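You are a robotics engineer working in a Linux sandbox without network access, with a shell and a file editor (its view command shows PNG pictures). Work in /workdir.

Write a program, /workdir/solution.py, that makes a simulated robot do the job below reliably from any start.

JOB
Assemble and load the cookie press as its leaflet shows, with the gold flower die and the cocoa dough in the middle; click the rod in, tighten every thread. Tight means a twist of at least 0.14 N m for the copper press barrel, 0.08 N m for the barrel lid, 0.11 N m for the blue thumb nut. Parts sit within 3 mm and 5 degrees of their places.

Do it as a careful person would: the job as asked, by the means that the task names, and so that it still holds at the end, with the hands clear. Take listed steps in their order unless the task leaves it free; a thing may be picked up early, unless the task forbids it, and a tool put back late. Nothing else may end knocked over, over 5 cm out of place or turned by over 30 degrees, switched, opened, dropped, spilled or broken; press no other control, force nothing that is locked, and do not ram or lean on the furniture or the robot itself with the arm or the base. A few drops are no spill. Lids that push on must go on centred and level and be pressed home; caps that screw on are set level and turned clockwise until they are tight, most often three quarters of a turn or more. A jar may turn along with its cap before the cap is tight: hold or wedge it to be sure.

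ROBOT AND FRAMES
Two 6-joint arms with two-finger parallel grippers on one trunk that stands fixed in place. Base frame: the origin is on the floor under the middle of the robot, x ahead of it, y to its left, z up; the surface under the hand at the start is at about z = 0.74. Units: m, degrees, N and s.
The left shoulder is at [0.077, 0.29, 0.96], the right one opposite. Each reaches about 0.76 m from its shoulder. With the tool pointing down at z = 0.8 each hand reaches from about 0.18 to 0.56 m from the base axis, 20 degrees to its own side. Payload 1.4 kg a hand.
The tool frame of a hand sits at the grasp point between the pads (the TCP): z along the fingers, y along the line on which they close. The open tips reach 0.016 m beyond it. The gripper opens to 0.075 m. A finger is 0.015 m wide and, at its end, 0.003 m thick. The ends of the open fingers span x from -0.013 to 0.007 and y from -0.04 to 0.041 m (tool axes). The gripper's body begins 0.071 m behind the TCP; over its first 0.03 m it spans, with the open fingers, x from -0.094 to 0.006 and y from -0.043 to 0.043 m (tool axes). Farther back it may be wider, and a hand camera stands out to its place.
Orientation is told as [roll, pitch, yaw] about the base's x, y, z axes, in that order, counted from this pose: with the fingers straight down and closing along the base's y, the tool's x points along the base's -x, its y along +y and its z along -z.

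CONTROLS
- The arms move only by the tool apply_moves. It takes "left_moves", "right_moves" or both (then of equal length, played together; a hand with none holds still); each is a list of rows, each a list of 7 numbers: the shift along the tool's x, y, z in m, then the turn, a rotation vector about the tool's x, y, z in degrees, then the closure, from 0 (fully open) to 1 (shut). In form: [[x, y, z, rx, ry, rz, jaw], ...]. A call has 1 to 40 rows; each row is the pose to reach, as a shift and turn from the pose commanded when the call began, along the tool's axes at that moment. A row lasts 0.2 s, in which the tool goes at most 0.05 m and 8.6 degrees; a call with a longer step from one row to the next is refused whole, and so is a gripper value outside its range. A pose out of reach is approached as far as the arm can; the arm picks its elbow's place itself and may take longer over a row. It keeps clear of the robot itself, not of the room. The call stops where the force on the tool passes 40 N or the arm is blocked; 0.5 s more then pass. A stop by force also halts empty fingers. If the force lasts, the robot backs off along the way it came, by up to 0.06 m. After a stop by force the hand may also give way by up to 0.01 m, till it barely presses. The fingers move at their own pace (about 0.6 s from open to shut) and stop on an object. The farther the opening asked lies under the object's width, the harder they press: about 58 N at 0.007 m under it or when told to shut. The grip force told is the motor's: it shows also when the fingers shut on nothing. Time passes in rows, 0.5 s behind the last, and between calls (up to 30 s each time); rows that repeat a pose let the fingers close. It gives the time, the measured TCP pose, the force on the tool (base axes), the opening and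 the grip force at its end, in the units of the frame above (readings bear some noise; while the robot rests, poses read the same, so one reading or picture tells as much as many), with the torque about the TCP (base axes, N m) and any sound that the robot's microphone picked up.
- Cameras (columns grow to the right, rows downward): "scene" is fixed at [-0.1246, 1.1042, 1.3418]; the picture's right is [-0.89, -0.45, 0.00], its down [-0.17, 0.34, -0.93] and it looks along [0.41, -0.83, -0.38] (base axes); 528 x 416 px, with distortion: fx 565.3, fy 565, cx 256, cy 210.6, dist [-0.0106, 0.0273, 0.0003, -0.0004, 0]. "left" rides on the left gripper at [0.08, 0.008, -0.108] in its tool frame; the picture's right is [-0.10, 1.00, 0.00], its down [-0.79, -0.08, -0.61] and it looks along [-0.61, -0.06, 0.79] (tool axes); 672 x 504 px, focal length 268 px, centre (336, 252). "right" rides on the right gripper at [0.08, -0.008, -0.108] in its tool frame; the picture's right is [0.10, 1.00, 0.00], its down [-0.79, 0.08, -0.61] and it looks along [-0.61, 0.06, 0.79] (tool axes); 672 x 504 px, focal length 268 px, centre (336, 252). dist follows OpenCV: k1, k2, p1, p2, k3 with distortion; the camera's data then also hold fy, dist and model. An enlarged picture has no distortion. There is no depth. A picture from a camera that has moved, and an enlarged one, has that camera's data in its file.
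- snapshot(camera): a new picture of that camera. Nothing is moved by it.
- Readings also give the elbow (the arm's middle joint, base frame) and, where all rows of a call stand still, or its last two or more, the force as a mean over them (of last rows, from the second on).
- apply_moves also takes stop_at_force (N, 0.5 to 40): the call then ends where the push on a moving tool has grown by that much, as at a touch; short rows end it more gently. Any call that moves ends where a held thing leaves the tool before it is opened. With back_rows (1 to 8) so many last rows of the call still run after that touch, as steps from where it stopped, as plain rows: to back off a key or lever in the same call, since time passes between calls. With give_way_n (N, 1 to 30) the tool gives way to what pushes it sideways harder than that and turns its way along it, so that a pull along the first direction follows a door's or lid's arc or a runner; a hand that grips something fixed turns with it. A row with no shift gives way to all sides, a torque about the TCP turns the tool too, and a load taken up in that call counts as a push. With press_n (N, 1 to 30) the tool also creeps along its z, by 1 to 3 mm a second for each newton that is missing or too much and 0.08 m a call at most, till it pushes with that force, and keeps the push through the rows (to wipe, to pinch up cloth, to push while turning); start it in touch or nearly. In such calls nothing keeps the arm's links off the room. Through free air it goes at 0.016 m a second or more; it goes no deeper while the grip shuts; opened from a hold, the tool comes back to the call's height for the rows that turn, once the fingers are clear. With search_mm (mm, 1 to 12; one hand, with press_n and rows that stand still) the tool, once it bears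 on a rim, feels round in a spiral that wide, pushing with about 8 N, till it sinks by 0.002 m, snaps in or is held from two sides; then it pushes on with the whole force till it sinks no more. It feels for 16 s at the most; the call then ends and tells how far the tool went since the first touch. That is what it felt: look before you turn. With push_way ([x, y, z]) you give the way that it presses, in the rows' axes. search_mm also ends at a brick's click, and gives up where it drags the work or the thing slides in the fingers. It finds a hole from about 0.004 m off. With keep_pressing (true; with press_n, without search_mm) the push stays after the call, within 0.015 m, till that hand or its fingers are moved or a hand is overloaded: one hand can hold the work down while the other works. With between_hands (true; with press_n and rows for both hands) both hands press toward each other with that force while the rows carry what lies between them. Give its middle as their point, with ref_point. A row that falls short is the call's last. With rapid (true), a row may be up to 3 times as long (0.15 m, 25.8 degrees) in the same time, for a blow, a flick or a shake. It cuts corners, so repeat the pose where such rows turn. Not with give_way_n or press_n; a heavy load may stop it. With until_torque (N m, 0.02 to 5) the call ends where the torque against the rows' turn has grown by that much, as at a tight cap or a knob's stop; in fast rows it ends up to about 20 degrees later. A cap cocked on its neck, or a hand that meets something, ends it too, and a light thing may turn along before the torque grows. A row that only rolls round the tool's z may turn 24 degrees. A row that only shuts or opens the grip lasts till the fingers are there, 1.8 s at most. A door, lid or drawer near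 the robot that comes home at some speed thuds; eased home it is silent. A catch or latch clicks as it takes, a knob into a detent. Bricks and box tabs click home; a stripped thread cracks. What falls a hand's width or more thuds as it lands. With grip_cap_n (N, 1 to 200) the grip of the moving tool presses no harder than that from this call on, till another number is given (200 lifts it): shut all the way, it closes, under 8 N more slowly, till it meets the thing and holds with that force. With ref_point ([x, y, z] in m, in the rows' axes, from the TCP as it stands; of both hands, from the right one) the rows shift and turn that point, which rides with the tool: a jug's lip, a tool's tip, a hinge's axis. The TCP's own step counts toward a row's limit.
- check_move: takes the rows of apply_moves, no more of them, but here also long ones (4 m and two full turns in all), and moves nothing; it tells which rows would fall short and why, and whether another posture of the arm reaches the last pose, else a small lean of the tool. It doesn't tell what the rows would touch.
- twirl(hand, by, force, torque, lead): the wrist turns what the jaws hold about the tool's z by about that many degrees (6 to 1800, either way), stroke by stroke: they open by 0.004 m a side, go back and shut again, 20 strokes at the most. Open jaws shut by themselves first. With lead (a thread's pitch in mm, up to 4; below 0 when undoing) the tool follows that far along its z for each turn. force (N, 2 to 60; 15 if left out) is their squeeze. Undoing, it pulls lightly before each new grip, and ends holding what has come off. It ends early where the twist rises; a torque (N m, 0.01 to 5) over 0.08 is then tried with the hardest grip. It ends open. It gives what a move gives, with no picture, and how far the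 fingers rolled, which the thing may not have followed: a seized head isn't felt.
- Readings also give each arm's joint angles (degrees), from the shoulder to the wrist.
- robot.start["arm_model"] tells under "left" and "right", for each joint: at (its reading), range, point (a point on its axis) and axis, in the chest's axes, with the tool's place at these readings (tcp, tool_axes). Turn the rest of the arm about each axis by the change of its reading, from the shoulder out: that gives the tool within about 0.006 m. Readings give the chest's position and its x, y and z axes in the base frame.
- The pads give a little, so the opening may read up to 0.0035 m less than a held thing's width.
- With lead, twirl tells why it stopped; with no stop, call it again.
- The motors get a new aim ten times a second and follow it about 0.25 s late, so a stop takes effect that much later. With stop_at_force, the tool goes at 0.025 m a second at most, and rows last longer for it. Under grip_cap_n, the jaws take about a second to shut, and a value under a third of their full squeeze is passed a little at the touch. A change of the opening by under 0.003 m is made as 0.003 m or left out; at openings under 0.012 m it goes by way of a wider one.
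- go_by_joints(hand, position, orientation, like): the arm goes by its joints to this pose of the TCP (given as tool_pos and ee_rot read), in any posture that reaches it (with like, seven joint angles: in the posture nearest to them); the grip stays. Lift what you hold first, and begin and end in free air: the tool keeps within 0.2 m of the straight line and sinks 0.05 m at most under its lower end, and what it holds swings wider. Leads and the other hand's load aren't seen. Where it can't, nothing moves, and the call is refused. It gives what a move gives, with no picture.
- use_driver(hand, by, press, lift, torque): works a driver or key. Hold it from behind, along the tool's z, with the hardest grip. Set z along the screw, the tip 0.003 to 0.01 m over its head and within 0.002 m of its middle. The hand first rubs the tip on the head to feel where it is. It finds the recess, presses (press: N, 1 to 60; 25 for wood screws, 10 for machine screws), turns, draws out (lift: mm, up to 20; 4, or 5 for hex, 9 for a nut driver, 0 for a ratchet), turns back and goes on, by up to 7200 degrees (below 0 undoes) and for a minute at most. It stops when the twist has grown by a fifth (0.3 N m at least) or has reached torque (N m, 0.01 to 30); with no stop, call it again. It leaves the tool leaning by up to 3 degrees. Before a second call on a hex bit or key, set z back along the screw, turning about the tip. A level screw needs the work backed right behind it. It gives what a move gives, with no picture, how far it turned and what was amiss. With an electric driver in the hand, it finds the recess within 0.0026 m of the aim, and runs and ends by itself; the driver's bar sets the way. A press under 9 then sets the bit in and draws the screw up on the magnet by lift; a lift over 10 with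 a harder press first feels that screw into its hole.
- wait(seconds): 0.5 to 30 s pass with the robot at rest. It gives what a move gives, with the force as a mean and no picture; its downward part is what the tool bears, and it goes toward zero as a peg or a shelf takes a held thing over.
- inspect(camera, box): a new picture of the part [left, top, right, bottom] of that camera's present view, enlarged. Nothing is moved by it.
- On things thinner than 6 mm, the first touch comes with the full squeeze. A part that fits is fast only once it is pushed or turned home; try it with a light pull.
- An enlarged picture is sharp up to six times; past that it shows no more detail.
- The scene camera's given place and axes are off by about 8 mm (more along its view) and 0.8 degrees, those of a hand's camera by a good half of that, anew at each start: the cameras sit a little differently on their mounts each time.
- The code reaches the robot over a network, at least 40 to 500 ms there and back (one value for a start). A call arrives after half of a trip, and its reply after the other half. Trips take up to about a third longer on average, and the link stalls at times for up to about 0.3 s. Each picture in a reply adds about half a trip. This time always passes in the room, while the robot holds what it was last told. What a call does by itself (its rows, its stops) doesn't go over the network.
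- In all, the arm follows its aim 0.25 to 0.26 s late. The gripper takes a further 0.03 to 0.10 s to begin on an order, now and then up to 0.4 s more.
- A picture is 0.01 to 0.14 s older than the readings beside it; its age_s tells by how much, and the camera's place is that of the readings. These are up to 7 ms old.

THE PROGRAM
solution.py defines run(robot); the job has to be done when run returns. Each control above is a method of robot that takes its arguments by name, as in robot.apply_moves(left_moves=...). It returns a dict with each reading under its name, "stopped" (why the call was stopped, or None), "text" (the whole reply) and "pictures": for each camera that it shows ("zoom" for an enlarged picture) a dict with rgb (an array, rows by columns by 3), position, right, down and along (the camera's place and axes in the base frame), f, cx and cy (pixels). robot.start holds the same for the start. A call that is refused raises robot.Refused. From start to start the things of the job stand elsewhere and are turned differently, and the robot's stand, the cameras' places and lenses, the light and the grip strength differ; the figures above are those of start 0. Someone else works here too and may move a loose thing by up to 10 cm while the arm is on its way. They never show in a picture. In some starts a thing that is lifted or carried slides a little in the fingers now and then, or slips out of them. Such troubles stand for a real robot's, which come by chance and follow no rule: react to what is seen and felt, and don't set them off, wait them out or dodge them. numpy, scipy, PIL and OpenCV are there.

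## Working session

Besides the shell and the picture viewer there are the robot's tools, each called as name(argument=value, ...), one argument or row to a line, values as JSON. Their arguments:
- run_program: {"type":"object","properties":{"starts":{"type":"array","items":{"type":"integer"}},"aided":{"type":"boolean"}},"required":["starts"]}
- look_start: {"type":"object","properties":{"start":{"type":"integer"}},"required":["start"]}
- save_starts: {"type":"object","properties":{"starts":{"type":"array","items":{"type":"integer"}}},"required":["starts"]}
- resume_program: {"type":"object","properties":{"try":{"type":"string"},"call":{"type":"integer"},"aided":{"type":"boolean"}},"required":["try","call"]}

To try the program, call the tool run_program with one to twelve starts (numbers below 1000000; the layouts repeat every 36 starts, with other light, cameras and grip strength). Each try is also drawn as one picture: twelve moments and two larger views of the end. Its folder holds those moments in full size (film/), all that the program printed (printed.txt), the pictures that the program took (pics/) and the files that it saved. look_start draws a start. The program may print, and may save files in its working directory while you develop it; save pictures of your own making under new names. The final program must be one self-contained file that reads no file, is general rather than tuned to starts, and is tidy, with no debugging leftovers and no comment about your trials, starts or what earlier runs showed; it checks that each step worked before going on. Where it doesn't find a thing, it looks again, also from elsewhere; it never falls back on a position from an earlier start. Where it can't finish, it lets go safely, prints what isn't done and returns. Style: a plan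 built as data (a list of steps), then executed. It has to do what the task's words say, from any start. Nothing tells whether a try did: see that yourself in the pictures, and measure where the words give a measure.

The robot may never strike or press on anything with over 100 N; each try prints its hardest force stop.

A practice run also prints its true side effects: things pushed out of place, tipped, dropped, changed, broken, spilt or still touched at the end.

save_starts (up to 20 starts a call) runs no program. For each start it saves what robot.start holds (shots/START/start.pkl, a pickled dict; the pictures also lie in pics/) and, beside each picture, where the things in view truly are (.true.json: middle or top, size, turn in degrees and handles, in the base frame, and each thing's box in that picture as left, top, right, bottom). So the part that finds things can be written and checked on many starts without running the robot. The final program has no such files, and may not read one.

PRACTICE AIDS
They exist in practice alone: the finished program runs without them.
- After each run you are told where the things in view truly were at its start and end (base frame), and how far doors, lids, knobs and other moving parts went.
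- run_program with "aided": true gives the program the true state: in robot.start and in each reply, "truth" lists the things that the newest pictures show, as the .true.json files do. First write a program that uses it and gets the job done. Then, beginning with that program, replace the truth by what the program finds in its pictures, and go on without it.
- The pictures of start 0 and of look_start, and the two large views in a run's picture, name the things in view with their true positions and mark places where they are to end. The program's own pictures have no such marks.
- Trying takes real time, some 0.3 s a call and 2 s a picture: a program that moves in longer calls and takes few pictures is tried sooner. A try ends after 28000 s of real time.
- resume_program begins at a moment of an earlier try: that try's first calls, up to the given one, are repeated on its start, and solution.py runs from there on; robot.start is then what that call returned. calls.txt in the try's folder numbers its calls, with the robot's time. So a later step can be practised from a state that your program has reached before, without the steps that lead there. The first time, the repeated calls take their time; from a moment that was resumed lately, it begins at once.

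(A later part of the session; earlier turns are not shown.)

```bash
cd /workdir && cat src/eyes.py src/parts.py
```

```text
# --- Surveying and searching ------------------------------------------------------------------------------------------

# Joint angles from which the cameras between them see the whole table.
SURVEY = {
    "left": [(2, 14, 76, 71, 101, -87), (60, -7, 109, 74, 119, -69), (13, 2, 91, 80, 92, -13),
             (12, 23, 65, 81, 83, -13), (38, -6, 85, 81, 98, 21), (-3, 8, 88, 77, 81, 34),
             (22, -10, 101, 81, 87, 39), (40, 11, 85, 80, 94, 73), (3, 20, 61, 80, 74, 83),
             (10, 46, 58, 76, 90, 55), (45, 45, 58, 76, 100, -40), (-11, 45, 60, 80, 75, -80)],
    "right": [(45, 1, 101, 51, 112, -82), (62, 8, 82, 64, 114, -80), (20, 11, 72, 78, 87, -47),
              (37, 20, 69, 76, 88, -16), (41, 37, 41, 81, 76, 37), (34, 28, 60, 81, 66, 50),
              (39, 18, 76, 79, 80, 50), (13, 9, 88, 70, 60, 53), (58, 20, 66, 74, 90, 54),
              (35, 46, 58, 76, 90, 55), (57, 45, 58, 76, 100, -40), (22, 45, 60, 80, 75, -80)],
}
STOCK = ["die holder", "plate", "cocoa", "honey", "honey", "foot", "lid", "nut", "barrel", "rod holder", "handle",
         "piston"]
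FROM_AFAR = np.array([0.003, 0.003, 0.0015, 0.01, 0.01, 0.12])
DIE_SEATS = [pose([x, 0, 0.02]) for x in (-0.08, 0, 0.08)]


def sighting(picture, thing, fit):
    return picture, thing, apply(inv(picture.T), thing.middle(fit.T))


class Eyes:
    """Finding the things on the table."""

    def __init__(self, world):
        self.world = world

    def look_round(self, arm, postures):
        """Pictures from those of the postures that are clear of everything."""
        pictures = []
        self.world.park(self.world.other(arm))
        for q in np.radians(postures):
            if not arm.held:
                arm.open_on_the_way(0.075)
            if self.world.clearance(arm, q[None])[0] > 0.03:
                self.world.travel(arm, arm.chain.forward(q))
                pictures.append(arm.picture())
        return pictures

    def landmark(self, thing, pictures):
        """Sightings of a thing in pictures whose poses are still some degrees off: those that mostly agree."""
        found = []
        for picture in pictures:
            for T, score in patches([picture], LOOKS[thing.name], 2):
                way = T[:3, 3] - picture.T[:3, 3]
                side = unit(np.cross(way, UP))
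                thing.T = T
                fit = self.world.find(picture, thing, [0.004, 0.004, 0.06 * np.linalg.norm(way), 0.04, 0.04, 0.04],
                                      np.array([side, np.cross(unit(way), side), unit(way)]).T, count=2)
                if fit and fit.support > 0.55:
                    found.append((picture, fit, score * (fit.support - 0.5)))
        thing.T = None
        if not found:
            return []
        places = np.array([fit.T[:2, 3] for _, fit, _ in found])
        near = spatial.distance.cdist(places, places) < 0.045
        agreed = near[np.argmax(near @ [weight for _, _, weight in found])]
        thing.T = pose([*np.median(places[agreed], 0), TABLE])
        return [sighting(picture, thing, fit) for (picture, fit, _), ok in zip(found, agreed) if ok]

    def fits(self, thing, T, pictures, count):
        """Fits of a thing, put at T, in the pictures that show that place best."""
        i, j = np.rint((T[:2, 3] - GRID[0, 0]) / CELL).astype(int).clip(8, np.array(GRID.shape[:2]) - 9)
        weights = [from_above(picture, 0.012)[1][i - 8:i + 9, j - 8:j + 9].min() for picture in pictures]
        thing.T = T
        found = [(pictures[k], self.world.find(pictures[k], thing, FROM_AFAR, count=1))
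                 for k in np.argsort(weights)[::-1][:count] if weights[k] > 0]
        return [(picture, fit) for picture, fit in found if fit]

    def weigh(self, thing, guess, pictures):
        """How well the edges bear out a thing near a guessed pose, and the pose that they agree on."""
        found = [fit for _, fit in self.fits(thing, guess, pictures, 5)]
        if not found:
            return 0.0, guess
        turn = np.median([rotvec(fit.T[:3, :3] @ guess[:3, :3].T)[2] for fit in found])
        shift = np.median([thing.middle(fit.T) for fit in found], 0) - thing.middle(guess)
        agreed = shifted(turned(guess, turn * UP, thing.middle(guess)), shift * [1, 1, 0])
        return np.mean([fit.merit for fit in found]), agreed

    def search(self, thing, pictures, near=None):
        """Find a thing by its colour and check it by its edges; near is a place and a distance to keep to."""
        look, before = LOOKS[thing.name], thing.T
        taken = [other for other in self.world.standing([thing]) if other.name not in BEDS.get(thing.name, ())
                 and not (thing.name == "foot" and other in self.world.pressed)]
        best = look.least, None
        for T, score in patches(pictures, look, 10, near):
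            if any(other.distance(T[:3, 3] + look.height * UP) < 0.004 for other in taken):
                continue
            T = shifted(T, self.world.ground(thing, T[:3, 3]) * UP)
            tries = [self.weigh(thing, T @ lie, pictures) for lie in look.lies]
            tries.append(self.weigh(thing, max(tries, key=first)[1], pictures))
            best = max(best, *[(merit + 0.2 * score, T) for merit, T in tries], key=first)
            if best[0] > 0.88:
                break
        thing.T = before
        if best[1] is not None:
            self.world.move(thing, best[1])
        return best[1] is not None

    def look_for(self, thing):
        """Find a thing again, from those postures first that look at where it was."""
        last, pictures = thing.middle(), []

        def askance(arm, posture):
            seen = apply(inv(arm.chain.forward(np.radians(posture)) @ arm.mount), last)
            return np.linalg.norm(seen[:2]) / max(seen[2], 0.01) + 4 * np.linalg.norm(seen)

        views = {arm: sorted(SURVEY[arm.side], key=lambda posture: askance(arm, posture)) for arm in self.world.arms}
        nearer, farther = sorted(views, key=lambda arm: (bool(arm.held), askance(arm, views[arm][0])))
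        for arm, postures, near in ((nearer, views[nearer][:4], (last, 0.14)),
                                    (nearer, views[nearer][4:], (last, 0.25)),
                                    (farther, views[farther], None)):
            pictures += self.look_round(arm, postures)
            if pictures and self.search(thing, pictures, near):
                return True
        return False

    def take_stock(self, pictures):
        """Calibrate the arms and find everything in the pictures. Gives the names of what is missing."""
        world = self.world
        world.things = [Thing(name) for name in ("foot", "lid", "nut")]
        sightings = [seen for thing in world.things for seen in self.landmark(thing, pictures)]
        if len(sightings) < 8:
            return ["foot"]
        world.calibrate(sightings, pictures)
        world.things, missing = [], []
        for name in STOCK:
            thing = Thing(name)
            if name == "die holder":
                thing.body += [(DIE, seat) for seat in DIE_SEATS]
            bed = [other for other in world.things if other.name in BEDS.get(name, ())]
            if not self.search(thing, pictures, (bed[0].T[:3, 3], 0.075) if bed else None):
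                missing.append(name)
                continue
            world.things.append(thing)
            if name == "die holder":
                self.sort_dies(thing, pictures)
            if name == "rod holder":
                world.things.append(Thing("rod", shifted(thing.T, 0.008 * UP)))
        marks = [thing for thing in world.things if thing.name not in ("rod", "barrel", "plate", "die holder")]
        world.calibrate([sighting(picture, thing, fit) for thing in marks
                         for picture, fit in self.fits(thing, thing.T, pictures, 24) if fit.support > 0.55], pictures)
        for thing in world.things:
            if thing.name in ("barrel", "plate", "die holder"):
                self.search(thing, pictures, (thing.middle(), 0.03))
        if not missing:
            world.named("rod").T[:2, 3] = world.named("rod holder").T[:2, 3]
        self.map_table(pictures)
        return missing

    def sort_dies(self, holder, pictures):
        """Tell the gold die from the other two on their holder."""
        gold = colour_map(pictures, LOOKS["die"].height, LOOKS["die"].colour)[0]
        seats = [holder.T @ seat for seat in DIE_SEATS]
        seats.sort(key=lambda T: -gold[np.linalg.norm(GRID - T[:2, 3], axis=-1) < 0.02].mean())
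        holder.body = holder.body[:1]
        self.world.things += [Thing(name, T) for name, T in zip(("die", "other die", "other die"), seats)]

    def map_table(self, pictures):
        """The table's outline, and blocks for whatever else stands on it: a large one is the leaflet, leaning back."""
        share, weight = colour_map(pictures, 0.0, bare)
        free = cv2.morphologyEx(np.uint8(share > 0.5), cv2.MORPH_OPEN, np.ones((5, 5)))
        labels, _ = ndimage.label(free)
        top = labels == np.argmax(np.bincount(labels[labels > 0]))
        self.world.table = spatial.ConvexHull(GRID[top]).equations
        known = np.zeros(top.shape, np.uint8)
        for thing in self.world.things:
            cells = np.int32((thing.corners()[:, :2] - GRID[0, 0]) / CELL)
            cv2.fillConvexPoly(known, cv2.convexHull(cells[:, ::-1].copy()), 1)
        unknown = cv2.dilate(known, np.ones((7, 7))) == 0
        rest = unknown & (share < 0.3) & (weight > 0.05) & (self.world.inside(GRID) > 0.006)
        labels, count = ndimage.label(cv2.morphologyEx(np.uint8(rest), cv2.MORPH_OPEN, np.ones((9, 9))))
        for cells in (GRID[labels == k + 1] for k in range(count)):
            plan = cells[spatial.ConvexHull(cells).vertices] * 1000
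            height = 265 if np.ptp(cells[:, 1]) > 0.25 and len(cells) * CELL ** 2 > 0.025 else 45
            base = np.c_[plan, np.zeros(len(plan))]
            corners = np.vstack([base, base + [0.55 * height, 0, height]])
            self.world.things.append(Thing("clutter", pose(TABLE * UP), [Block(corners)]))


# --- How each part is handled -----------------------------------------------------------------------------------------

SPINS = np.arange(0, 360, 15)
TURNS = spun(np.eye(4), SPINS)


def top_grasps(tip, leans):
    """Tool poses in an upright part's frame, with the lowest corner of the fingers at the height tip."""
    grasps = []
    for lean in leans:
        axes = hand_axes(0, -lean)
        pad = np.array([0.001 + 0.003 * math.sin(math.radians(lean)), 0, 0.012])
        grasps.append(pose([*-(axes @ pad)[:2], tip - (FINGER[:4] @ axes[2]).min() / 1000], axes))
    return np.array(grasps)


def wall_grasps(leans, ahead):
    """Tool poses across the barrel's wall, as high as collar and palm allow, with its axis ahead of the TCP."""
    pad = spatial.ConvexHull(FINGER[:, [0, 2]] / 1000).equations
    collar = np.array([(x, 0, 0.099) for x in np.linspace(-0.011, 0.011, 5)])
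    grasps = []
    for lean in leans:
        for flip in (0, math.pi):
            axes = hand_axes(0, -lean) @ rot(flip * UP)
            for height in (0.072, 0.064, 0.056, 0.048):
                grasp = pose(height * UP - ahead * axes[:, 2], axes)
                beside = (apply(inv(grasp), collar)[:, [0, 2]] @ pad[:, :2].T + pad[:, 2]).max(1).min()
                if beside > 0.004 and apply(inv(grasp), BARREL.corners)[:, 2].min() > -0.06:
                    grasps.append(grasp)
                    break
    return np.array(grasps)


class Part:
    """How a part is handled. Lengths are given in mm, and heights are those of its bottom in the press.

    width, tip, force: where and how hard the fingers hold it (no force: it is brittle).
    lean: how far the hand may lean at the press.
    view: from how far ahead, aside and above the hand looks at the press.
    entry, release, rest: where the part is lined up, between which heights it is let go, and where it comes to lie.
    rise: how far it is lifted to be clear of its place."""

    def __init__(self, shapes, width, tip, force, lean=0, view=(0, 0, 0), entry=0, release=(0, 0), rest=0, rise=30,
                 grasps=None):
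        self.shapes, self.force = shapes, force
        self.width, self.tip, self.entry, self.rest, self.rise = np.array([width, tip, entry, rest, rise]) / 1000
        self.view, self.release = np.array(view) / 1000, np.array(release) / 1000
        self.opening = min(self.width + 0.016, 0.075)
        self.grasps = top_grasps(self.tip, (-10, 0, 10, 20, 27, 34, 40, 45, 50)) if grasps is None else grasps
        self.fit = np.degrees(np.arccos(-self.grasps[:, 2, 2])) < lean + 0.5
        self.turns, self.dislike = np.array([TURNS] * len(self.grasps)), np.zeros((len(self.grasps), 1))


class Tube(Part):
    """A part that is taken across its wall; with the ends of the fingers only where the hand cannot get nearer."""

    def __init__(self, *arguments):
        full, shallow = wall_grasps(range(30, 141, 10), 0.001), wall_grasps((70, 90, 110), 0.009)
        super().__init__(*arguments, np.vstack([full, shallow]))
        self.dislike[len(full):] = 5


class Bar(Part):
    """A part that is not round. It can be taken by an end too, and swings into line as the fingers close on it."""

    def __init__(self, *arguments):
        super().__init__(*arguments)
        pivots = [np.eye(4)] * len(self.grasps) + [pose([-0.028, 0, 0])] * 4
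        self.grasps = np.array(pivots) @ np.vstack([self.grasps, self.grasps[-4:]])
        self.fit = np.r_[self.fit, [False] * 4]
        angles = np.arange(-45, 46, 15)
        ends = spun(np.eye(4), (0, 180))
        self.turns = np.array([[end @ turn @ inv(at) for end in ends for turn in spun(at, angles)] for at in pivots])
        self.dislike = np.tile(np.abs(angles), 2) / 10


class Thread:
    """A thread: pitch and seat of its part (mm), turns, and the grasp, grip, push and twist that tighten it."""

    def __init__(self, pitch, seat, turns, tip, lean, force, push, twist):
        self.pitch, self.seat, self.turns = pitch / 1000, seat / 1000, turns
        self.force, self.push, self.twist = force, push, twist
        self.grasp = top_grasps(tip / 1000, [lean])[0]


PARTS = {
    "foot": Part([FOOT], 57, 19, 30),
    "die": Part([DIE], 47, 2.5, 20, 20, (0, 60, 0), 36.5, (30.5, 35), 17),
    "barrel": Tube([BARREL], 48, 103.5, FULL_GRIP, 62, (0, 75, 12), 36.5, (25, 34.5), 30, 50),
    "honey": Part([DOUGH], 39, 16, None, 34, (0, 50, 0), 141, (124, 131)),
    "cocoa": Part([DOUGH], 39, 16, None, 34, (0, 50, 0), 141, (124, 131)),
    "piston": Part([PISTON], 18, 15, 25, 20, (0, 50, 0), 141, (120, 130), 108.2),
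    "rod": Part([SHAFT, SQUARE, STUD], 10, 45, FULL_GRIP, 50, (0, 15, 30), 138, (123, 128.5), 121, 50),
    "lid": Part([LID], 56.4, 7, 30, 27, (40, 0, 0), 204, (126, 135), 131),
    "handle": Bar([HANDLE], 20, 4, 30, 27, (0, 28, 0), 216.5, (194, 198.5), 191),
    "nut": Part([NUT], 25.4, 5, 25, 27, (28, 0, 0), 216.5, (206, 212), 209.7),
}
THREADS = {
    "barrel": Thread(3, 23.8, 2, 103.5, 0, 40, 12, 0.25),
    "lid": Thread(3, 124.5, 2, 5, -10, 40, 12, 0.2),
    "nut": Thread(1, 203.5, 6, 5, 0, 35, 0, 0.25),
}
STANDS = {"plate": [PLATE], "rod holder": [ROD_HOLDER], "die holder": [DIE_HOLDER], "other die": [DIE],
          "shelf": [SHELF]}
SHAPES = {**STANDS, **{name: part.shapes for name, part in PARTS.items()}}
# What may overlap what, seen from above, and how high above the table it then stands.
BEDS = {"honey": {"plate": 0.0037}, "cocoa": {"plate": 0.0037}, "die": {"die holder": 0.02},
        "die holder": {"die": 0, "other die": 0}, "plate": {"honey": 0, "cocoa": 0}, "rod holder": {"rod": 0}}
WHOLE_PRESS = [Turned([(0, 0), (40, 0), (29, 16), (29, 147), (0, 147)], [], []),
               Turned([(0, 0), (12, 0), (12, 215), (0, 215)], [], [])]
```

```bash
cd /workdir && cat src/hands.py src/planner.py
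```

```text
# --- Handling a part --------------------------------------------------------------------------------------------------

# How far a thing may be from where it is expected: along and about three axes.
ON_TABLE = np.array([0.004, 0.004, 0.002, 0.004, 0.004, 0.004])
NEARBY = np.array([0.0015, 0.0015, 0.0015, 0.004, 0.004, 0.004])
UNDER_HAND = np.array([0.0015, 0.0015, 0.0006, 0.001, 0.001, 0.001])
PERCHED = np.array([0.002, 0.002, 0.003, 0.03, 0.03, 0.004])
LEANING = np.array([0.0015, 0.0015, 0.001, 0.015, 0.015, 0.3])
ASKEW = np.array([0.004, 0.004, 0.005, 0.15, 0.15, 0.05])
IN_HAND = np.array([0.002, 0.0006, 0.002, 0.012, 0.03, 0.01])
SLIPPED = np.array([0.008, 0.002, 0.008, 0.03, 0.15, 0.03])
PAD = np.array([0, 0, 0.012])


def upright(T, position):
    return pose(position, rot(swing(T[:3, 2], UP)) @ T[:3, :3])


def tilt(T):
    return math.degrees(math.acos(min(T[2, 2], 1)))


def fingertips(tools):
    """The height of the fingers' lowest corner at tool poses."""
    return carried(tools, FINGER[:4] / 1000)[..., 2].min(-1)


def overhang(tools):
    """How far the hand has to stay above tool poses, lest the fingers touch the table first."""
    return np.clip(TABLE + 0.002 - fingertips(tools), 0, 0.012)


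class Hands:
    """Looking closely, taking, carrying, setting down and turning."""

    def __init__(self, world):
        self.world = world

    def close_up(self, arm, thing, margin):
        corners = thing.corners(self.world.pose_of(thing))
        return arm.picture(corners + margin * unit(corners - corners.mean(0)))

    def spot(self, arm, thing, spread=ON_TABLE, least=0.4):
        """Measure where a thing stands. A lying barrel is also tried end for end, and any loose part as leaning."""
        guesses, fits = [thing.T], []
        if thing.name == "handle" or tilt(thing.T) > 45:
            spread = np.r_[spread[:5], 12 * spread[5]]
        if thing.name == "barrel" and tilt(thing.T) > 45:
            guesses.append(turned(thing.T, math.pi * UP, thing.middle()))
        for wider in (1, 2.5):
            picture = self.close_up(arm, thing, 2.5 * wider * spread[0])
            widened = spread * [wider, wider, 1, 1, 1, 1]
            fits += [self.world.find(picture, thing, widened, guess=guess) for guess in guesses]
            fit = best_of(fits)
            if fit and fit.support > 0.6:
                break
        else:
            fit = thing not in self.world.pressed and self.leaning(picture, thing) or fit
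        if fit is None or fit.support < least:
            raise Lost(thing, "where it was")
        if thing.name == "foot":
            # From afar a picture tells the distance less well than the table's height does.
            sight = fit.T[:3, 3] - picture.T[:3, 3]
            fit.T[:3, 3] += (TABLE - fit.T[2, 3]) * sight / sight[2] / (1 + 0.12 / (sight @ sight))
        self.world.move(thing, fit.T)

    def leaning(self, picture, thing):
        """Fit a part that has come to lean on something. Gives only a good fit."""
        guesses = [turned(thing.T, 0.4 * heading(angle), thing.middle()) for angle in range(0, 360, 45)]
        guesses = [shifted(T, (thing.corners()[:, 2].min() - thing.corners(T)[:, 2].min()) * UP) for T in guesses]
        fit = best_of(self.world.find(picture, thing, ASKEW, guess=T, count=2) for T in guesses)
        return fit if fit and fit.support > 0.72 else None

    def holds(self, arm):
        return arm.spans(PARTS[arm.held.name].width, 0.006)

    def feel(self, arm, margin=0.008):
        """Measure how the held part lies in the fingers; gives the picture.

        Only the picture tells whether a brittle part is still there."""
        thing, brittle = arm.held, PARTS[arm.held.name].force is None
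        if not self.holds(arm):
            raise Lost(thing, "in the fingers")
        picture = self.close_up(arm, thing, margin)
        fit = self.world.find(picture, thing, IN_HAND, arm.tool[:3, :3])
        if fit is None or fit.support < (0.65 if brittle else 0.5):
            fit = best_of([fit, self.world.find(picture, thing, SLIPPED, arm.tool[:3, :3], count=8)])
        near = fit and np.linalg.norm(thing.middle(fit.T) - thing.middle()) < 0.016
        if fit and fit.support > (0.25 if near else 1 if brittle else 0.6):
            thing.grip = inv(arm.tool) @ fit.T
        elif brittle:
            raise Lost(thing, "in the fingers")
        if thing.name == "rod":
            self.feel_rod(arm, picture)
        return picture

    def feel_rod(self, arm, picture):
        """Note if the held rod has slid along its length.

        Its shaft looks the same then, but is smooth only up to three sharp steps."""
        rod, drops = arm.held, np.arange(-0.008, 0.042, 0.0005)
        T = inv(picture.T) @ self.world.pose_of(rod)
        front = unit(inv(T)[:3, 3] * [1, 1, 0])

        def sharpness(radius, height):
            points = [radius * front + side * np.cross(UP, front) + np.outer(height + end - drops, UP)
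                      for end in (-0.0006, 0.0006) for side in (-0.0012, 0, 0.0012)]
            colours = picture.sample(picture.smooth(), picture.project(apply(T, np.array(points)))) + 15
            step = np.linalg.norm(np.log(colours[:3].mean(0) / colours[3:].mean(0)), axis=-1)
            return step / (step + 0.5)

        steps = np.array([2 * sharpness(0.005, 0.0719), sharpness(0.004, 0.082), sharpness(0.0023, 0.094)])
        shaft = np.max([sharpness(0.005, height) for height in np.arange(0.045, 0.07, 0.001)], 0)
        score = (steps + 2 * ndimage.maximum_filter1d(steps, 5)).sum(0) / 3 - 2 * shaft
        if score.max() > 1.2 and abs(drops[score.argmax()]) > 0.002:
            rod.grip = rod.grip @ pose(-drops[score.argmax()] * UP)
            fit = self.world.find(picture, rod, IN_HAND * 0.5, arm.tool[:3, :3], count=1)
            rod.grip = inv(arm.tool) @ fit.T if fit else rod.grip

    def upside_down(self, arm):
        """Whether the floor of the held die is uppermost, to judge by the height at which its holes show."""
        picture = self.feel(arm)
        T, spread = inv(picture.T) @ self.world.pose_of(arm.held), [0.0003] * 3 + [0.002, 0.002, 0.2]
        low, high = [best_of(locate(picture, [(HOLES, at)], T @ turn, T, spread, count=1) for turn in TURNS[:4])
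                     for at in (np.eye(4), pose(0.0049 * UP))]
        return bool(high) and high.merit > max(0.45, low.merit if low else 0)

    def find_press(self, picture, T, spread):
        """Fit the press with its foot near T. Through a held barrel, the die's holes show best."""
        world, press = self.world, self.world.press()
        fits = [world.find(picture, press, spread, guess=T, count=2)]
        if picture.arm.held.name == "barrel":
            press.body = [(HOLES, pose(PARTS["die"].rest * UP))]
            fits += [world.find(picture, press, [*spread[:5], 0.2], guess=T @ turn, count=1) for turn in TURNS[:4]]
        return best_of(fit for fit in fits if fit and fit.seen > 0.03)

    def sight(self, arm):
        """Measure the held part and the press under it in one picture. Gives how far off the press was thought.

        Under the nut there shows little but the handle, whose play makes it no guide."""
        foot = self.world.pressed[0]
        fit = self.find_press(self.feel(arm, 0.018), foot.T, UNDER_HAND)
        if fit and fit.support < 0.25 and fit.seen > 0.1:
            raise Lost(foot, "under the hand")
        if fit is None or fit.support < 0.55 or arm.held.name == "nut":
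            return np.zeros(3)
        level = (arm.held.T - foot.T)[2, 3] * UP
        shift = apply(fit.T, level) - apply(foot.T, level)
        self.world.move(foot, shifted(foot.T, shift))
        return shift

    def approach(self, arm, goal, rise, opening=None):
        """Go to a pose that much above the goal, with the other hand out of the way."""
        if not self.world.other(arm).anchored:
            self.world.park(self.world.other(arm))
        if opening:
            arm.open_on_the_way(opening)
        self.world.travel(arm, shifted(goal, rise * UP))

    def rise(self, arm, height):
        """Go straight up, or as steeply as the arm's reach allows."""
        inward = unit((arm.base - arm.tool[:3, 3]) * [1, 1, 0])
        slopes = (1, 0), (0.8, 0), (1, 0.15), (1, 0.3), (1, -0.3), (1, 0.6), (1, 1), (0.5, 0)
        goals = np.array([shifted(arm.tool, height * (up * UP + back * inward)) for up, back in slopes])
        arm.slide(goals[np.argmax(np.minimum(arm.chain.solve(goals)[1], 0.015))], speed=0.012)

    def shut(self, arm, thing, force):
        """Close the fingers on a part; gives its pose in the hand."""
        part = PARTS[thing.name]
        if force:
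            arm.set_jaw(0, force)
        else:
            arm.pinch(part.width)
        if not (arm.spans(part.width, 0.004) or arm.rest().spans(part.width, 0.004)):
            arm.set_jaw(opening_for(thing))
            raise Lost(thing, "between the fingers")
        grip = inv(arm.tool) @ thing.T
        return shifted(grip, [0, -apply(grip, apply(inv(grip), PAD) * UP)[1], 0])

    def take(self, thing, move):
        """Take a part and lift it clear."""
        arm, part = move.arm, PARTS[thing.name]
        self.approach(arm, move.start @ move.grasp, part.rise, opening_for(thing))
        planned = inv(thing.T) @ move.start
        for spread in (ON_TABLE, NEARBY):
            before = thing.T
            try:
                self.spot(arm, thing, np.maximum(spread, PERCHED) if self.world.on_press(thing.middle()) else spread)
            except Lost:
                if spread is ON_TABLE:
                    raise
            if gap(before, thing.T)[1] > 25 or abs(tilt(before) - tilt(thing.T)) > 10:
                raise Trouble(f"the {thing.name} lies another way than was thought")
            arm.slide(thing.T @ planned @ move.grasp, within=0.0009, point=PAD)
        thing.T = thing.T @ planned
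        arm.relax()
        arm.slide(thing.T @ move.grasp, within=0.0022, point=PAD, rise=0.8)
        thing.grip, arm.held = self.shut(arm, thing, part.force), thing
        self.rise(arm, part.rise)
        height = self.world.pose_of(thing)[2, 3]
        self.feel(arm)
        sunk = height - self.world.pose_of(thing)[2, 3]
        if sunk > 0.008:
            self.rise(arm, sunk)

    def bring(self, arm, T, within=None):
        """Take the held part straight to a pose."""
        arm.slide(T @ inv(arm.held.grip), within, arm.held.grip[:3, 3])

    def lower(self, arm, start, end, step):
        """Take the held part down in steps until it bears on something. Joints that hardly have to move stay still."""
        thing, forces = arm.held, [arm.force[2]]
        offset = arm.q - arm.line(start @ inv(thing.grip))[-1]
        for share in np.linspace(0, 1, int((start[2, 3] - end[2, 3]) / step + 0.5) + 1)[1:]:
            goal = between(start, end, share)
            q = arm.line(goal @ inv(thing.grip))[-1] + offset
            arm.follow([np.where(np.abs(q - arm.q) > SLACK, q, arm.q)], 0.003, learn=False)
            arm.expect_free()
            height = self.world.pose_of(thing)[2, 3]
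            lag, felt = height - goal[2, 3], arm.force[2] - np.median(forces)
            if lag > 0.007 or height < start[2, 3] - 0.002 and (lag > 0.004 or lag + felt / 1000 > 0.0045):
                break
            forces.append(arm.force[2])
        arm.relax()

    def let_go(self, arm, opening):
        thing = arm.held
        self.world.pose_of(thing)
        arm.set_jaw(opening)
        arm.held = thing.grip = None

    def set_down(self, arm, T):
        """Put the held part on the table."""
        thing, part = arm.held, PARTS[arm.held.name]
        self.approach(arm, T @ inv(thing.grip), part.rise)
        if part.force:
            self.feel(arm)
        above = shifted(T, (0.006 + overhang(T @ inv(thing.grip))) * UP)
        self.bring(arm, above, 0.002)
        self.lower(arm, above, shifted(above, -0.015 * UP), 0.003)
        self.let_go(arm, part.opening)
        thing.T = pose([*thing.T[:2, 3], T[2, 3]], T[:3, :3])
        self.rise(arm, part.rise)
        self.spot(arm, thing)

    def take_over(self, taker, grasp):
        """Take a part out of the other hand, coming along the fingers."""
        giver = self.world.other(taker)
        thing, part, away = giver.held, PARTS[giver.held.name], pose([0, 0, -HOLD_WAY])
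        taker.open_on_the_way(part.opening)
        self.world.travel(taker, self.world.pose_of(thing) @ grasp @ away)
        try:
            for back, spread in ((0.025, 0.006), (0.008, 0.002), (0, 0.001)):
                fit = self.world.find(self.close_up(taker, thing, 0.02), thing, [spread] * 3 + [6 * spread] * 3)
                if fit is None or fit.support < 0.45:
                    raise Trouble(f"the {thing.name} does not show in the other hand")
                thing.grip = inv(giver.tool) @ fit.T
                taker.slide(fit.T @ grasp @ pose([0, 0, -back]), within=0.0009 + back / 10, point=PAD, rise=1)
            self.world.pose_of(thing)
            thing.grip = self.shut(taker, thing, part.force)
            giver.held, taker.held = None, thing
            giver.set_jaw(part.opening)
        finally:
            empty = giver if taker.held else taker
            empty.slide(empty.tool @ away)

    def turn_to(self, arm, thing, yaw):
        """Swing the open hand round a part on the press to a yaw and shut it. Gives the part's pose in the hand."""
        grasp, point = THREADS[thing.name].grasp, thing.T[:3, 3]
        outward = azimuth(point - arm.base)
        now = outward + wrap(rpy(arm.tool[:3, :3])[2] - outward, 360)
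        if abs(now - yaw) > 5:
            path = spun(pose(point), np.linspace(now, yaw, int(abs(now - yaw) / 3) + 2)[1:]) @ grasp
            arm.follow(arm.chain.solve(path)[0], 0.06, steady=True, rapid=True)
            arm.expect_free()
        self.spot(arm, thing, NEARBY, 0.3)
        thing.T = spun(pose(thing.T[:3, 3]), [yaw])[0]
        arm.slide(thing.T @ grasp, within=0.0012, point=PAD)
        return self.shut(arm, thing, THREADS[thing.name].force)

    def twist(self, arm, thing, grip, angles, push, limit):
        """Turn a part clockwise to each of the angles, pushing the harder the more it resists.

        Gives the twist if that passed the limit or the press began to shift, else None."""
        start, pitch = thing.T, THREADS[thing.name].pitch

        def path(a, b):
            angles = np.linspace(a, b, int(abs(b - a) / 3) + 2)[1:]
            parts = [shifted(T, -pitch * angle / 360 * UP) for T, angle in zip(spun(start, -angles), angles)]
            return arm.chain.solve(np.array(parts) @ inv(grip))[0]

        gone, twist, ended = 0.0, 0.0, False
        if push:
            arm.follow(path(0, 0), 0.02, steady=True, push=push)
        for angle in angles:
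            push = min(push * (1.15 if twist > 0.6 * limit else 1), 26)
            arm.follow(path(gone, angle), 0.03 if push else 0.05, steady=True, push=push, rapid=not push)
            arm.expect_free()
            gone, twist, now = angle, arm.torque[2], arm.tool @ grip
            if twist > limit:
                twist = (twist + arm.rest().torque[2]) / 2
            ended = twist > limit or np.linalg.norm((now - start)[:2, 3]) > 0.005 or tilt(now) > 3
            if ended:
                break
        gone -= wrap(math.degrees(angle_about(UP, start[:3, 0], now[:3, 0])) + gone, 360)
        if push or ended:
            arm.follow(path(gone, gone), 0.02, steady=True, push=push / 2)
        thing.T, thing.screwed = shifted(start, -pitch * gone / 360 * UP), thing.screwed + gone
        return twist if ended else None


# --- Choosing arms, grasps and places ---------------------------------------------------------------------------------

# Tool poses, counted from the foot, in which a hand holds the rod from the side.
HOLDS = np.array([pose(0.158 * UP, hand_axes(yaw, -lean)) @ pose([0, 0, -0.008])
                  for yaw in range(0, 360, 10) for lean in (86, 92)])
HOLD_WAY = 0.06


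def azimuth(way):
    return math.degrees(math.atan2(way[1], way[0]))


class Move:
    """One way to carry a part: the arm, the part's pose as it is taken, the grasp, and the pose it is brought to."""

    def __init__(self, cost, arm=None, start=None, grasp=None, end=None):
        self.cost, self.arm, self.start, self.grasp, self.end = cost, arm, start, grasp, end


class Planner:
    """Chooses arms, grasps and places."""

    def __init__(self, world):
        self.world = world
        self.site = None

    def awkwardness(self, arm, tools, rise, width, ignore=()):
        """A cost for each tool pose; infinite where it, or the pose that much above it, is out of the question."""
        flat = tools.reshape(-1, 4, 4)
        both = np.stack([flat, flat + pose(rise * UP) - np.eye(4)])
        q, room = arm.chain.solve(both)
        room = room.min(0)
        sight = np.linspace(PAD, arm.mount[:3, 3], 8)[1:5]
        cost = np.full(len(flat), np.inf)
        fit = np.flatnonzero((room > 0.05) & (flat[:, 2, 2] < 0.1))
        if len(fit):
            clear = self.world.clearance(arm, q[:, fit], width, ignore=ignore, alone=True).min(0)
            lean = np.degrees(np.arccos(-flat[fit, 2, 2].clip(-1, 1)))
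            camera = (both[1, fit] @ arm.mount)[:, 0, 3]
            farther = both[1, fit]
            farther[:, :2, 3] += 0.01 * unit(farther[:, :2, 3] - arm.base[:2])
            points = carried(flat[fit], sight)
            blind = np.any([other.distance(points).min(1) < 0.003 for other in self.world.standing(ignore)], 0)
            tight = 0.02 / np.maximum(clear, 0.001) + 0.15 / room[fit] + 6 * (arm.chain.solve(farther)[1] < 0.03)
            bent = (lean / 20) ** 2 + 0.3 * q[0, fit, 5] ** 2 + 0.7 * (q[0, fit, 4] - math.pi / 2) ** 2
            cost[fit] = np.where(clear > 0.003, tight + bent + 100 * np.maximum(0.18 - camera, 0) + 3 * blind, np.inf)
        for goal in self.world.shunned:
            cost += 8 * (np.linalg.norm((both - goal)[..., :3, :] * [1, 1, 1, 20], axis=(-1, -2)).min(0) < 0.7)
        return cost.reshape(tools.shape[:-2])

    def handling(self, arm, thing, T):
        """For each of the part's grasps: the cost of holding it at T, and the best turn of T about its own axis."""
        part = PARTS[thing.name]
        poses = T @ part.turns
        ignore = [thing] + (self.world.pressed if self.world.on_press(thing.middle(T)) else [])
        cost = self.awkwardness(arm, poses @ part.grasps[:, None], part.rise, opening_for(thing), ignore) + part.dislike
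        return cost.min(1), poses[np.arange(len(poses)), cost.argmin(1)]

    def fitting(self, arm, thing, ends):
        """For each of the part's grasps: the cost of putting it into the press, and the best pose at its entry."""
        part = PARTS[thing.name]
        rise = max(self.world.top() - ends[0, 2, 3], 0) + 0.012
        cost = self.awkwardness(arm, ends @ part.grasps[:, None], rise, part.opening, [thing] + self.world.pressed)
        cost[~part.fit] = np.inf
        return cost.min(1), ends[cost.argmin(1)]

    def best_move(self, thing, starts, ends):
        """The cheapest pairing of what handling or fitting gave for each arm."""
        moves = [Move(here[k] + there[k], arm, start[k], grasp, end[k])
                 for arm, (here, start), (there, end) in zip(self.world.arms, starts, ends)
                 for k, grasp in enumerate(PARTS[thing.name].grasps)]
        return min(moves, key=lambda move: move.cost)

    def each_arm(self, method, *arguments):
        return [method(arm, *arguments) for arm in self.world.arms]

    def free_spots(self, thing, obstacles, margin, edge, spacing):
        """Points of the table that keep a margin from the obstacles, and a distance from its edge."""
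        points = GRID[::spacing, ::spacing].reshape(-1, 2)
        points = np.c_[points, np.full(len(points), TABLE + 0.003)]
        room = np.min([other.distance(points) for other in obstacles if other is not thing], 0)
        return points[(self.world.inside(points) > edge) & (room > margin)] - 0.003 * UP

    def lies(self, thing, worker):
        """Poses on free spots of the table, handy for the working arm, in which a part can be left."""
        half = {"barrel": 0.03, "handle": 0.03}.get(thing.name, thing.body[0][0].radius)
        spots = self.free_spots(thing, self.world.standing(), half + 0.018, half + 0.033, 6)
        spots = spots[np.linalg.norm(spots - self.site, axis=1) > 0.09 + half]
        far = [np.linalg.norm(spots - arm.base, axis=1) for arm in (worker, self.world.other(worker))]
        order, chosen = np.argsort(np.abs(far[0] - 0.4) + np.maximum(far[1] - 0.48, 0) * 0.5), []
        for spot in spots[order]:
            if len(chosen) < 14 and all(np.linalg.norm(spot - other) > 0.035 for other in chosen):
                chosen.append(spot)
        if thing.name not in ("barrel", "handle"):
            return [pose(spot) for spot in chosen]
        flat = LOOKS[thing.name].lies[0]
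        yaws = np.arange(-90, 91, 30)
        found = [T @ flat for spot in chosen for T in spun(pose(spot), azimuth(worker.base - spot) + yaws)]
        others = self.world.standing([thing])
        return [T for T in found if min(other.distance(thing.corners(T)).min() for other in others) > 0.012
                and self.world.inside(thing.corners(T)).min() > 0.025]

    def detour(self, thing, worker, ends):
        """The best move to a free spot from which the part can be brought to the ends; its cost counts both legs."""
        starts, best = self.each_arm(self.handling, thing, thing.T), Move(np.inf)
        for lie in self.lies(thing, worker):
            there = self.each_arm(self.handling, thing, lie)
            move = self.best_move(thing, starts, there)
            move.cost = 3.5 + 0.3 * move.cost + self.best_move(thing, there, ends).cost
            best = min(best, move, key=lambda move: move.cost)
        return best

    def free_way(self, arm, thing, length):
        """The level shift of that length that leaves most room to a hand, and to a thing that may come along."""
        ways = length * np.array([heading(angle) for angle in range(0, 360, 30)])
        ignore = [thing, arm.held] + (self.world.pressed if thing in self.world.pressed else [])
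        corners = thing.corners() + ways[:, None]
        room = np.min([other.distance(corners) for other in self.world.standing(ignore)], 0)
        room = np.minimum(room, self.world.inside(corners)).min(1)
        costs = self.awkwardness(arm, np.array([shifted(arm.tool, way) for way in ways]), 0, arm.width, ignore)
        return ways[np.argmin(np.minimum(costs, 100) + 0.1 / np.maximum(room, 0.001))]

    def sweep(self, arm, thing, point, other=None, margin=0.002):
        """The widest range of yaws, clockwise, through which a hand can turn a part at a point.

        other gives the joint angles of the other arm if it is near."""
        yaws = azimuth(point - arm.base) + np.arange(140, -141, -5)
        q, room = arm.chain.solve(spun(pose(point), yaws) @ THREADS[thing.name].grasp)
        width = PARTS[thing.name].opening
        ignore = [thing] + [near for near in self.world.standing()
                            if np.linalg.norm((near.middle() - point)[:2]) < 0.03]
        good = (room > 0.03 + 6 * margin) & (self.world.clearance(arm, q, width, ignore=ignore, alone=True) > 0.012)
        if other is not None:
            good &= self.world.apart(arm, q, width, other) > 0.012
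        runs, count = ndimage.label(good)
        return yaws[runs == np.argmax(np.bincount(runs[good]))][1:-1] if count else yaws[:0]

    def hold(self, worker, point, handles, margin=0.002):
        """For each yaw of the handle: the cost and the pose of the other hand's best hold of the rod.

        The fingers pass under the handle only from its side."""
        holder, nut = self.world.other(worker), self.world.named("nut")
        tools, costs = pose(point) @ HOLDS, np.full(len(HOLDS), np.inf)
        q, room = holder.chain.solve(np.stack([tools @ pose([0, 0, -back]) for back in (0, 0.02, HOLD_WAY)]))
        gone = [thing for thing in self.world.things if thing.name in PARTS]
        for k in np.flatnonzero(room.min(0) > 0.03 + 3 * margin):
            clear = self.world.clearance(holder, q[:, k], PARTS["rod"].opening, ignore=gone, alone=True).min()
            strokes = self.sweep(worker, nut, point + PARTS["nut"].rest * UP, q[0, k], margin) if clear > margin else []
            if len(strokes) > 8 + 500 * margin:
                bent = 0.7 * (q[0, k, 4] - math.pi / 2) ** 2
                costs[k] = 80 / len(strokes) + 0.15 / room[:, k].min() + 0.01 / clear + bent
        askew = np.abs(wrap(np.subtract.outer(handles, [azimuth(tool[:3, 2]) for tool in tools]) + 90, 180))
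        costs = np.where(askew < 30, costs + (askew / 18) ** 2, np.inf)
        return costs.min(1), tools[costs.argmin(1)]

    def worst_hold(self, worker, site):
        """The cost of holding the rod at a site, however its square comes to be turned; more where room is scant."""
        for margin, penalty in ((0.01, 0), (0.004, 6)):
            cost = self.hold(worker, site, np.arange(0, 180, 10), margin)[0].reshape(2, -1).min(0).max()
            if np.isfinite(cost):
                break
        return cost + penalty

    def reach(self, thing, worker, parts, site=None):
        """The cost of taking a part when its turn comes: with those before it gone, and the press at the site.

        The rod cannot be put down on the way, so the same hand has to get it into the press."""
        world, now = self.world, self.world.things
        world.things = [other for other in now if other.name != "foot" and other not in parts[:parts.index(thing)]]
        if site is not None:
            world.things.append(Thing("press", pose(site), [FOOT] if thing.name in ("die", "barrel") else WHOLE_PRESS))
        costs = []
        for arm in world.arms:
            cost = self.handling(arm, thing, thing.T)[0]
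            if thing.name == "rod" and site is not None:
                ends = pose(site + PARTS["rod"].entry * UP) @ TURNS @ PARTS["rod"].grasps[:, None]
                fitting = self.awkwardness(arm, ends, 0.02, 0.02, world.things[-1:]).min(1)
                cost = cost + fitting - 4 * (arm is not worker)
            costs.append(cost.min() + 4 * (arm is not worker))
        world.things = now
        return min(*costs, np.inf if thing.name == "rod" and site is not None else 60)

    def choose_site(self):
        """Where the press is built, by which arm, and the parts that have to be cleared away from there first."""
        world = self.world
        foot = world.named("foot")
        parts = [thing for name in list(PARTS)[1:] for thing in world.things if thing.name == name]
        loose = [thing for thing in parts if thing.name in ("barrel", "piston", "lid", "handle", "nut")]
        spots = self.free_spots(foot, [thing for thing in world.things if thing not in loose], 0.052, 0.052, 4)
        crowd = sum(np.clip((0.1 - thing.distance(spots + 0.005 * UP)) / 0.03, 0, 1.5) for thing in loose)
        ranked = []
        for worker in world.arms:
            far = [np.linalg.norm((spots - arm.base)[:, :2], axis=1) for arm in (worker, world.other(worker))]
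            cost = (((far[0] - 0.3) / 0.035) ** 2 + (np.maximum(0.54 - far[1], 0) / 0.03) ** 2
                    + (np.maximum(far[1] - 0.68, 0) / 0.03) ** 2)
            cost += np.maximum(0.3 - spots[:, 0], 0) / 0.03 + np.maximum(0.08 - world.inside(spots), 0) / 0.02
            ranked += [(own + more, own, worker, spot) for own, more, spot in zip(cost, crowd, spots) if own < 12]
        workers = {entry[2] for entry in ranked}
        unhindered = {(thing, arm): self.reach(thing, arm, parts) for thing in parts for arm in workers}
        best, tried = (np.inf,), []
        for _, cost, worker, spot in sorted(ranked, key=first):
            if len(tried) >= 14 and np.isfinite(best[0]) or any(np.linalg.norm(spot - other) < 0.02 for other in tried):
                continue
            tried.append(spot)
            cost += self.worst_hold(worker, spot)
            setting = spun(pose(spot), SPINS) @ PARTS["foot"].grasps[1]
            cost += 0.3 * self.awkwardness(worker, setting, 0.03, 0.073, loose + [foot]).min()
            in_the_way = []
            for thing in parts if np.isfinite(cost) else []:
                reach = self.reach(thing, worker, parts, spot)
                hindered = reach > unhindered[thing, worker] + 5 or thing.distance(spot + 0.005 * UP) < 0.062
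                if thing in loose and hindered:
                    in_the_way.append(thing)
                cost += 0.4 * (unhindered[thing, worker] + 6 if thing in in_the_way else reach)
            best = min(best, (cost, spot, worker, in_the_way), key=first)
        if not np.isfinite(best[0]):
            raise Trouble("there is no room to build the press")
        self.site = best[1]
        return best[2:]


def opening_for(thing):
    return 0.06 if thing.name == "handle" else PARTS[thing.name].opening
```

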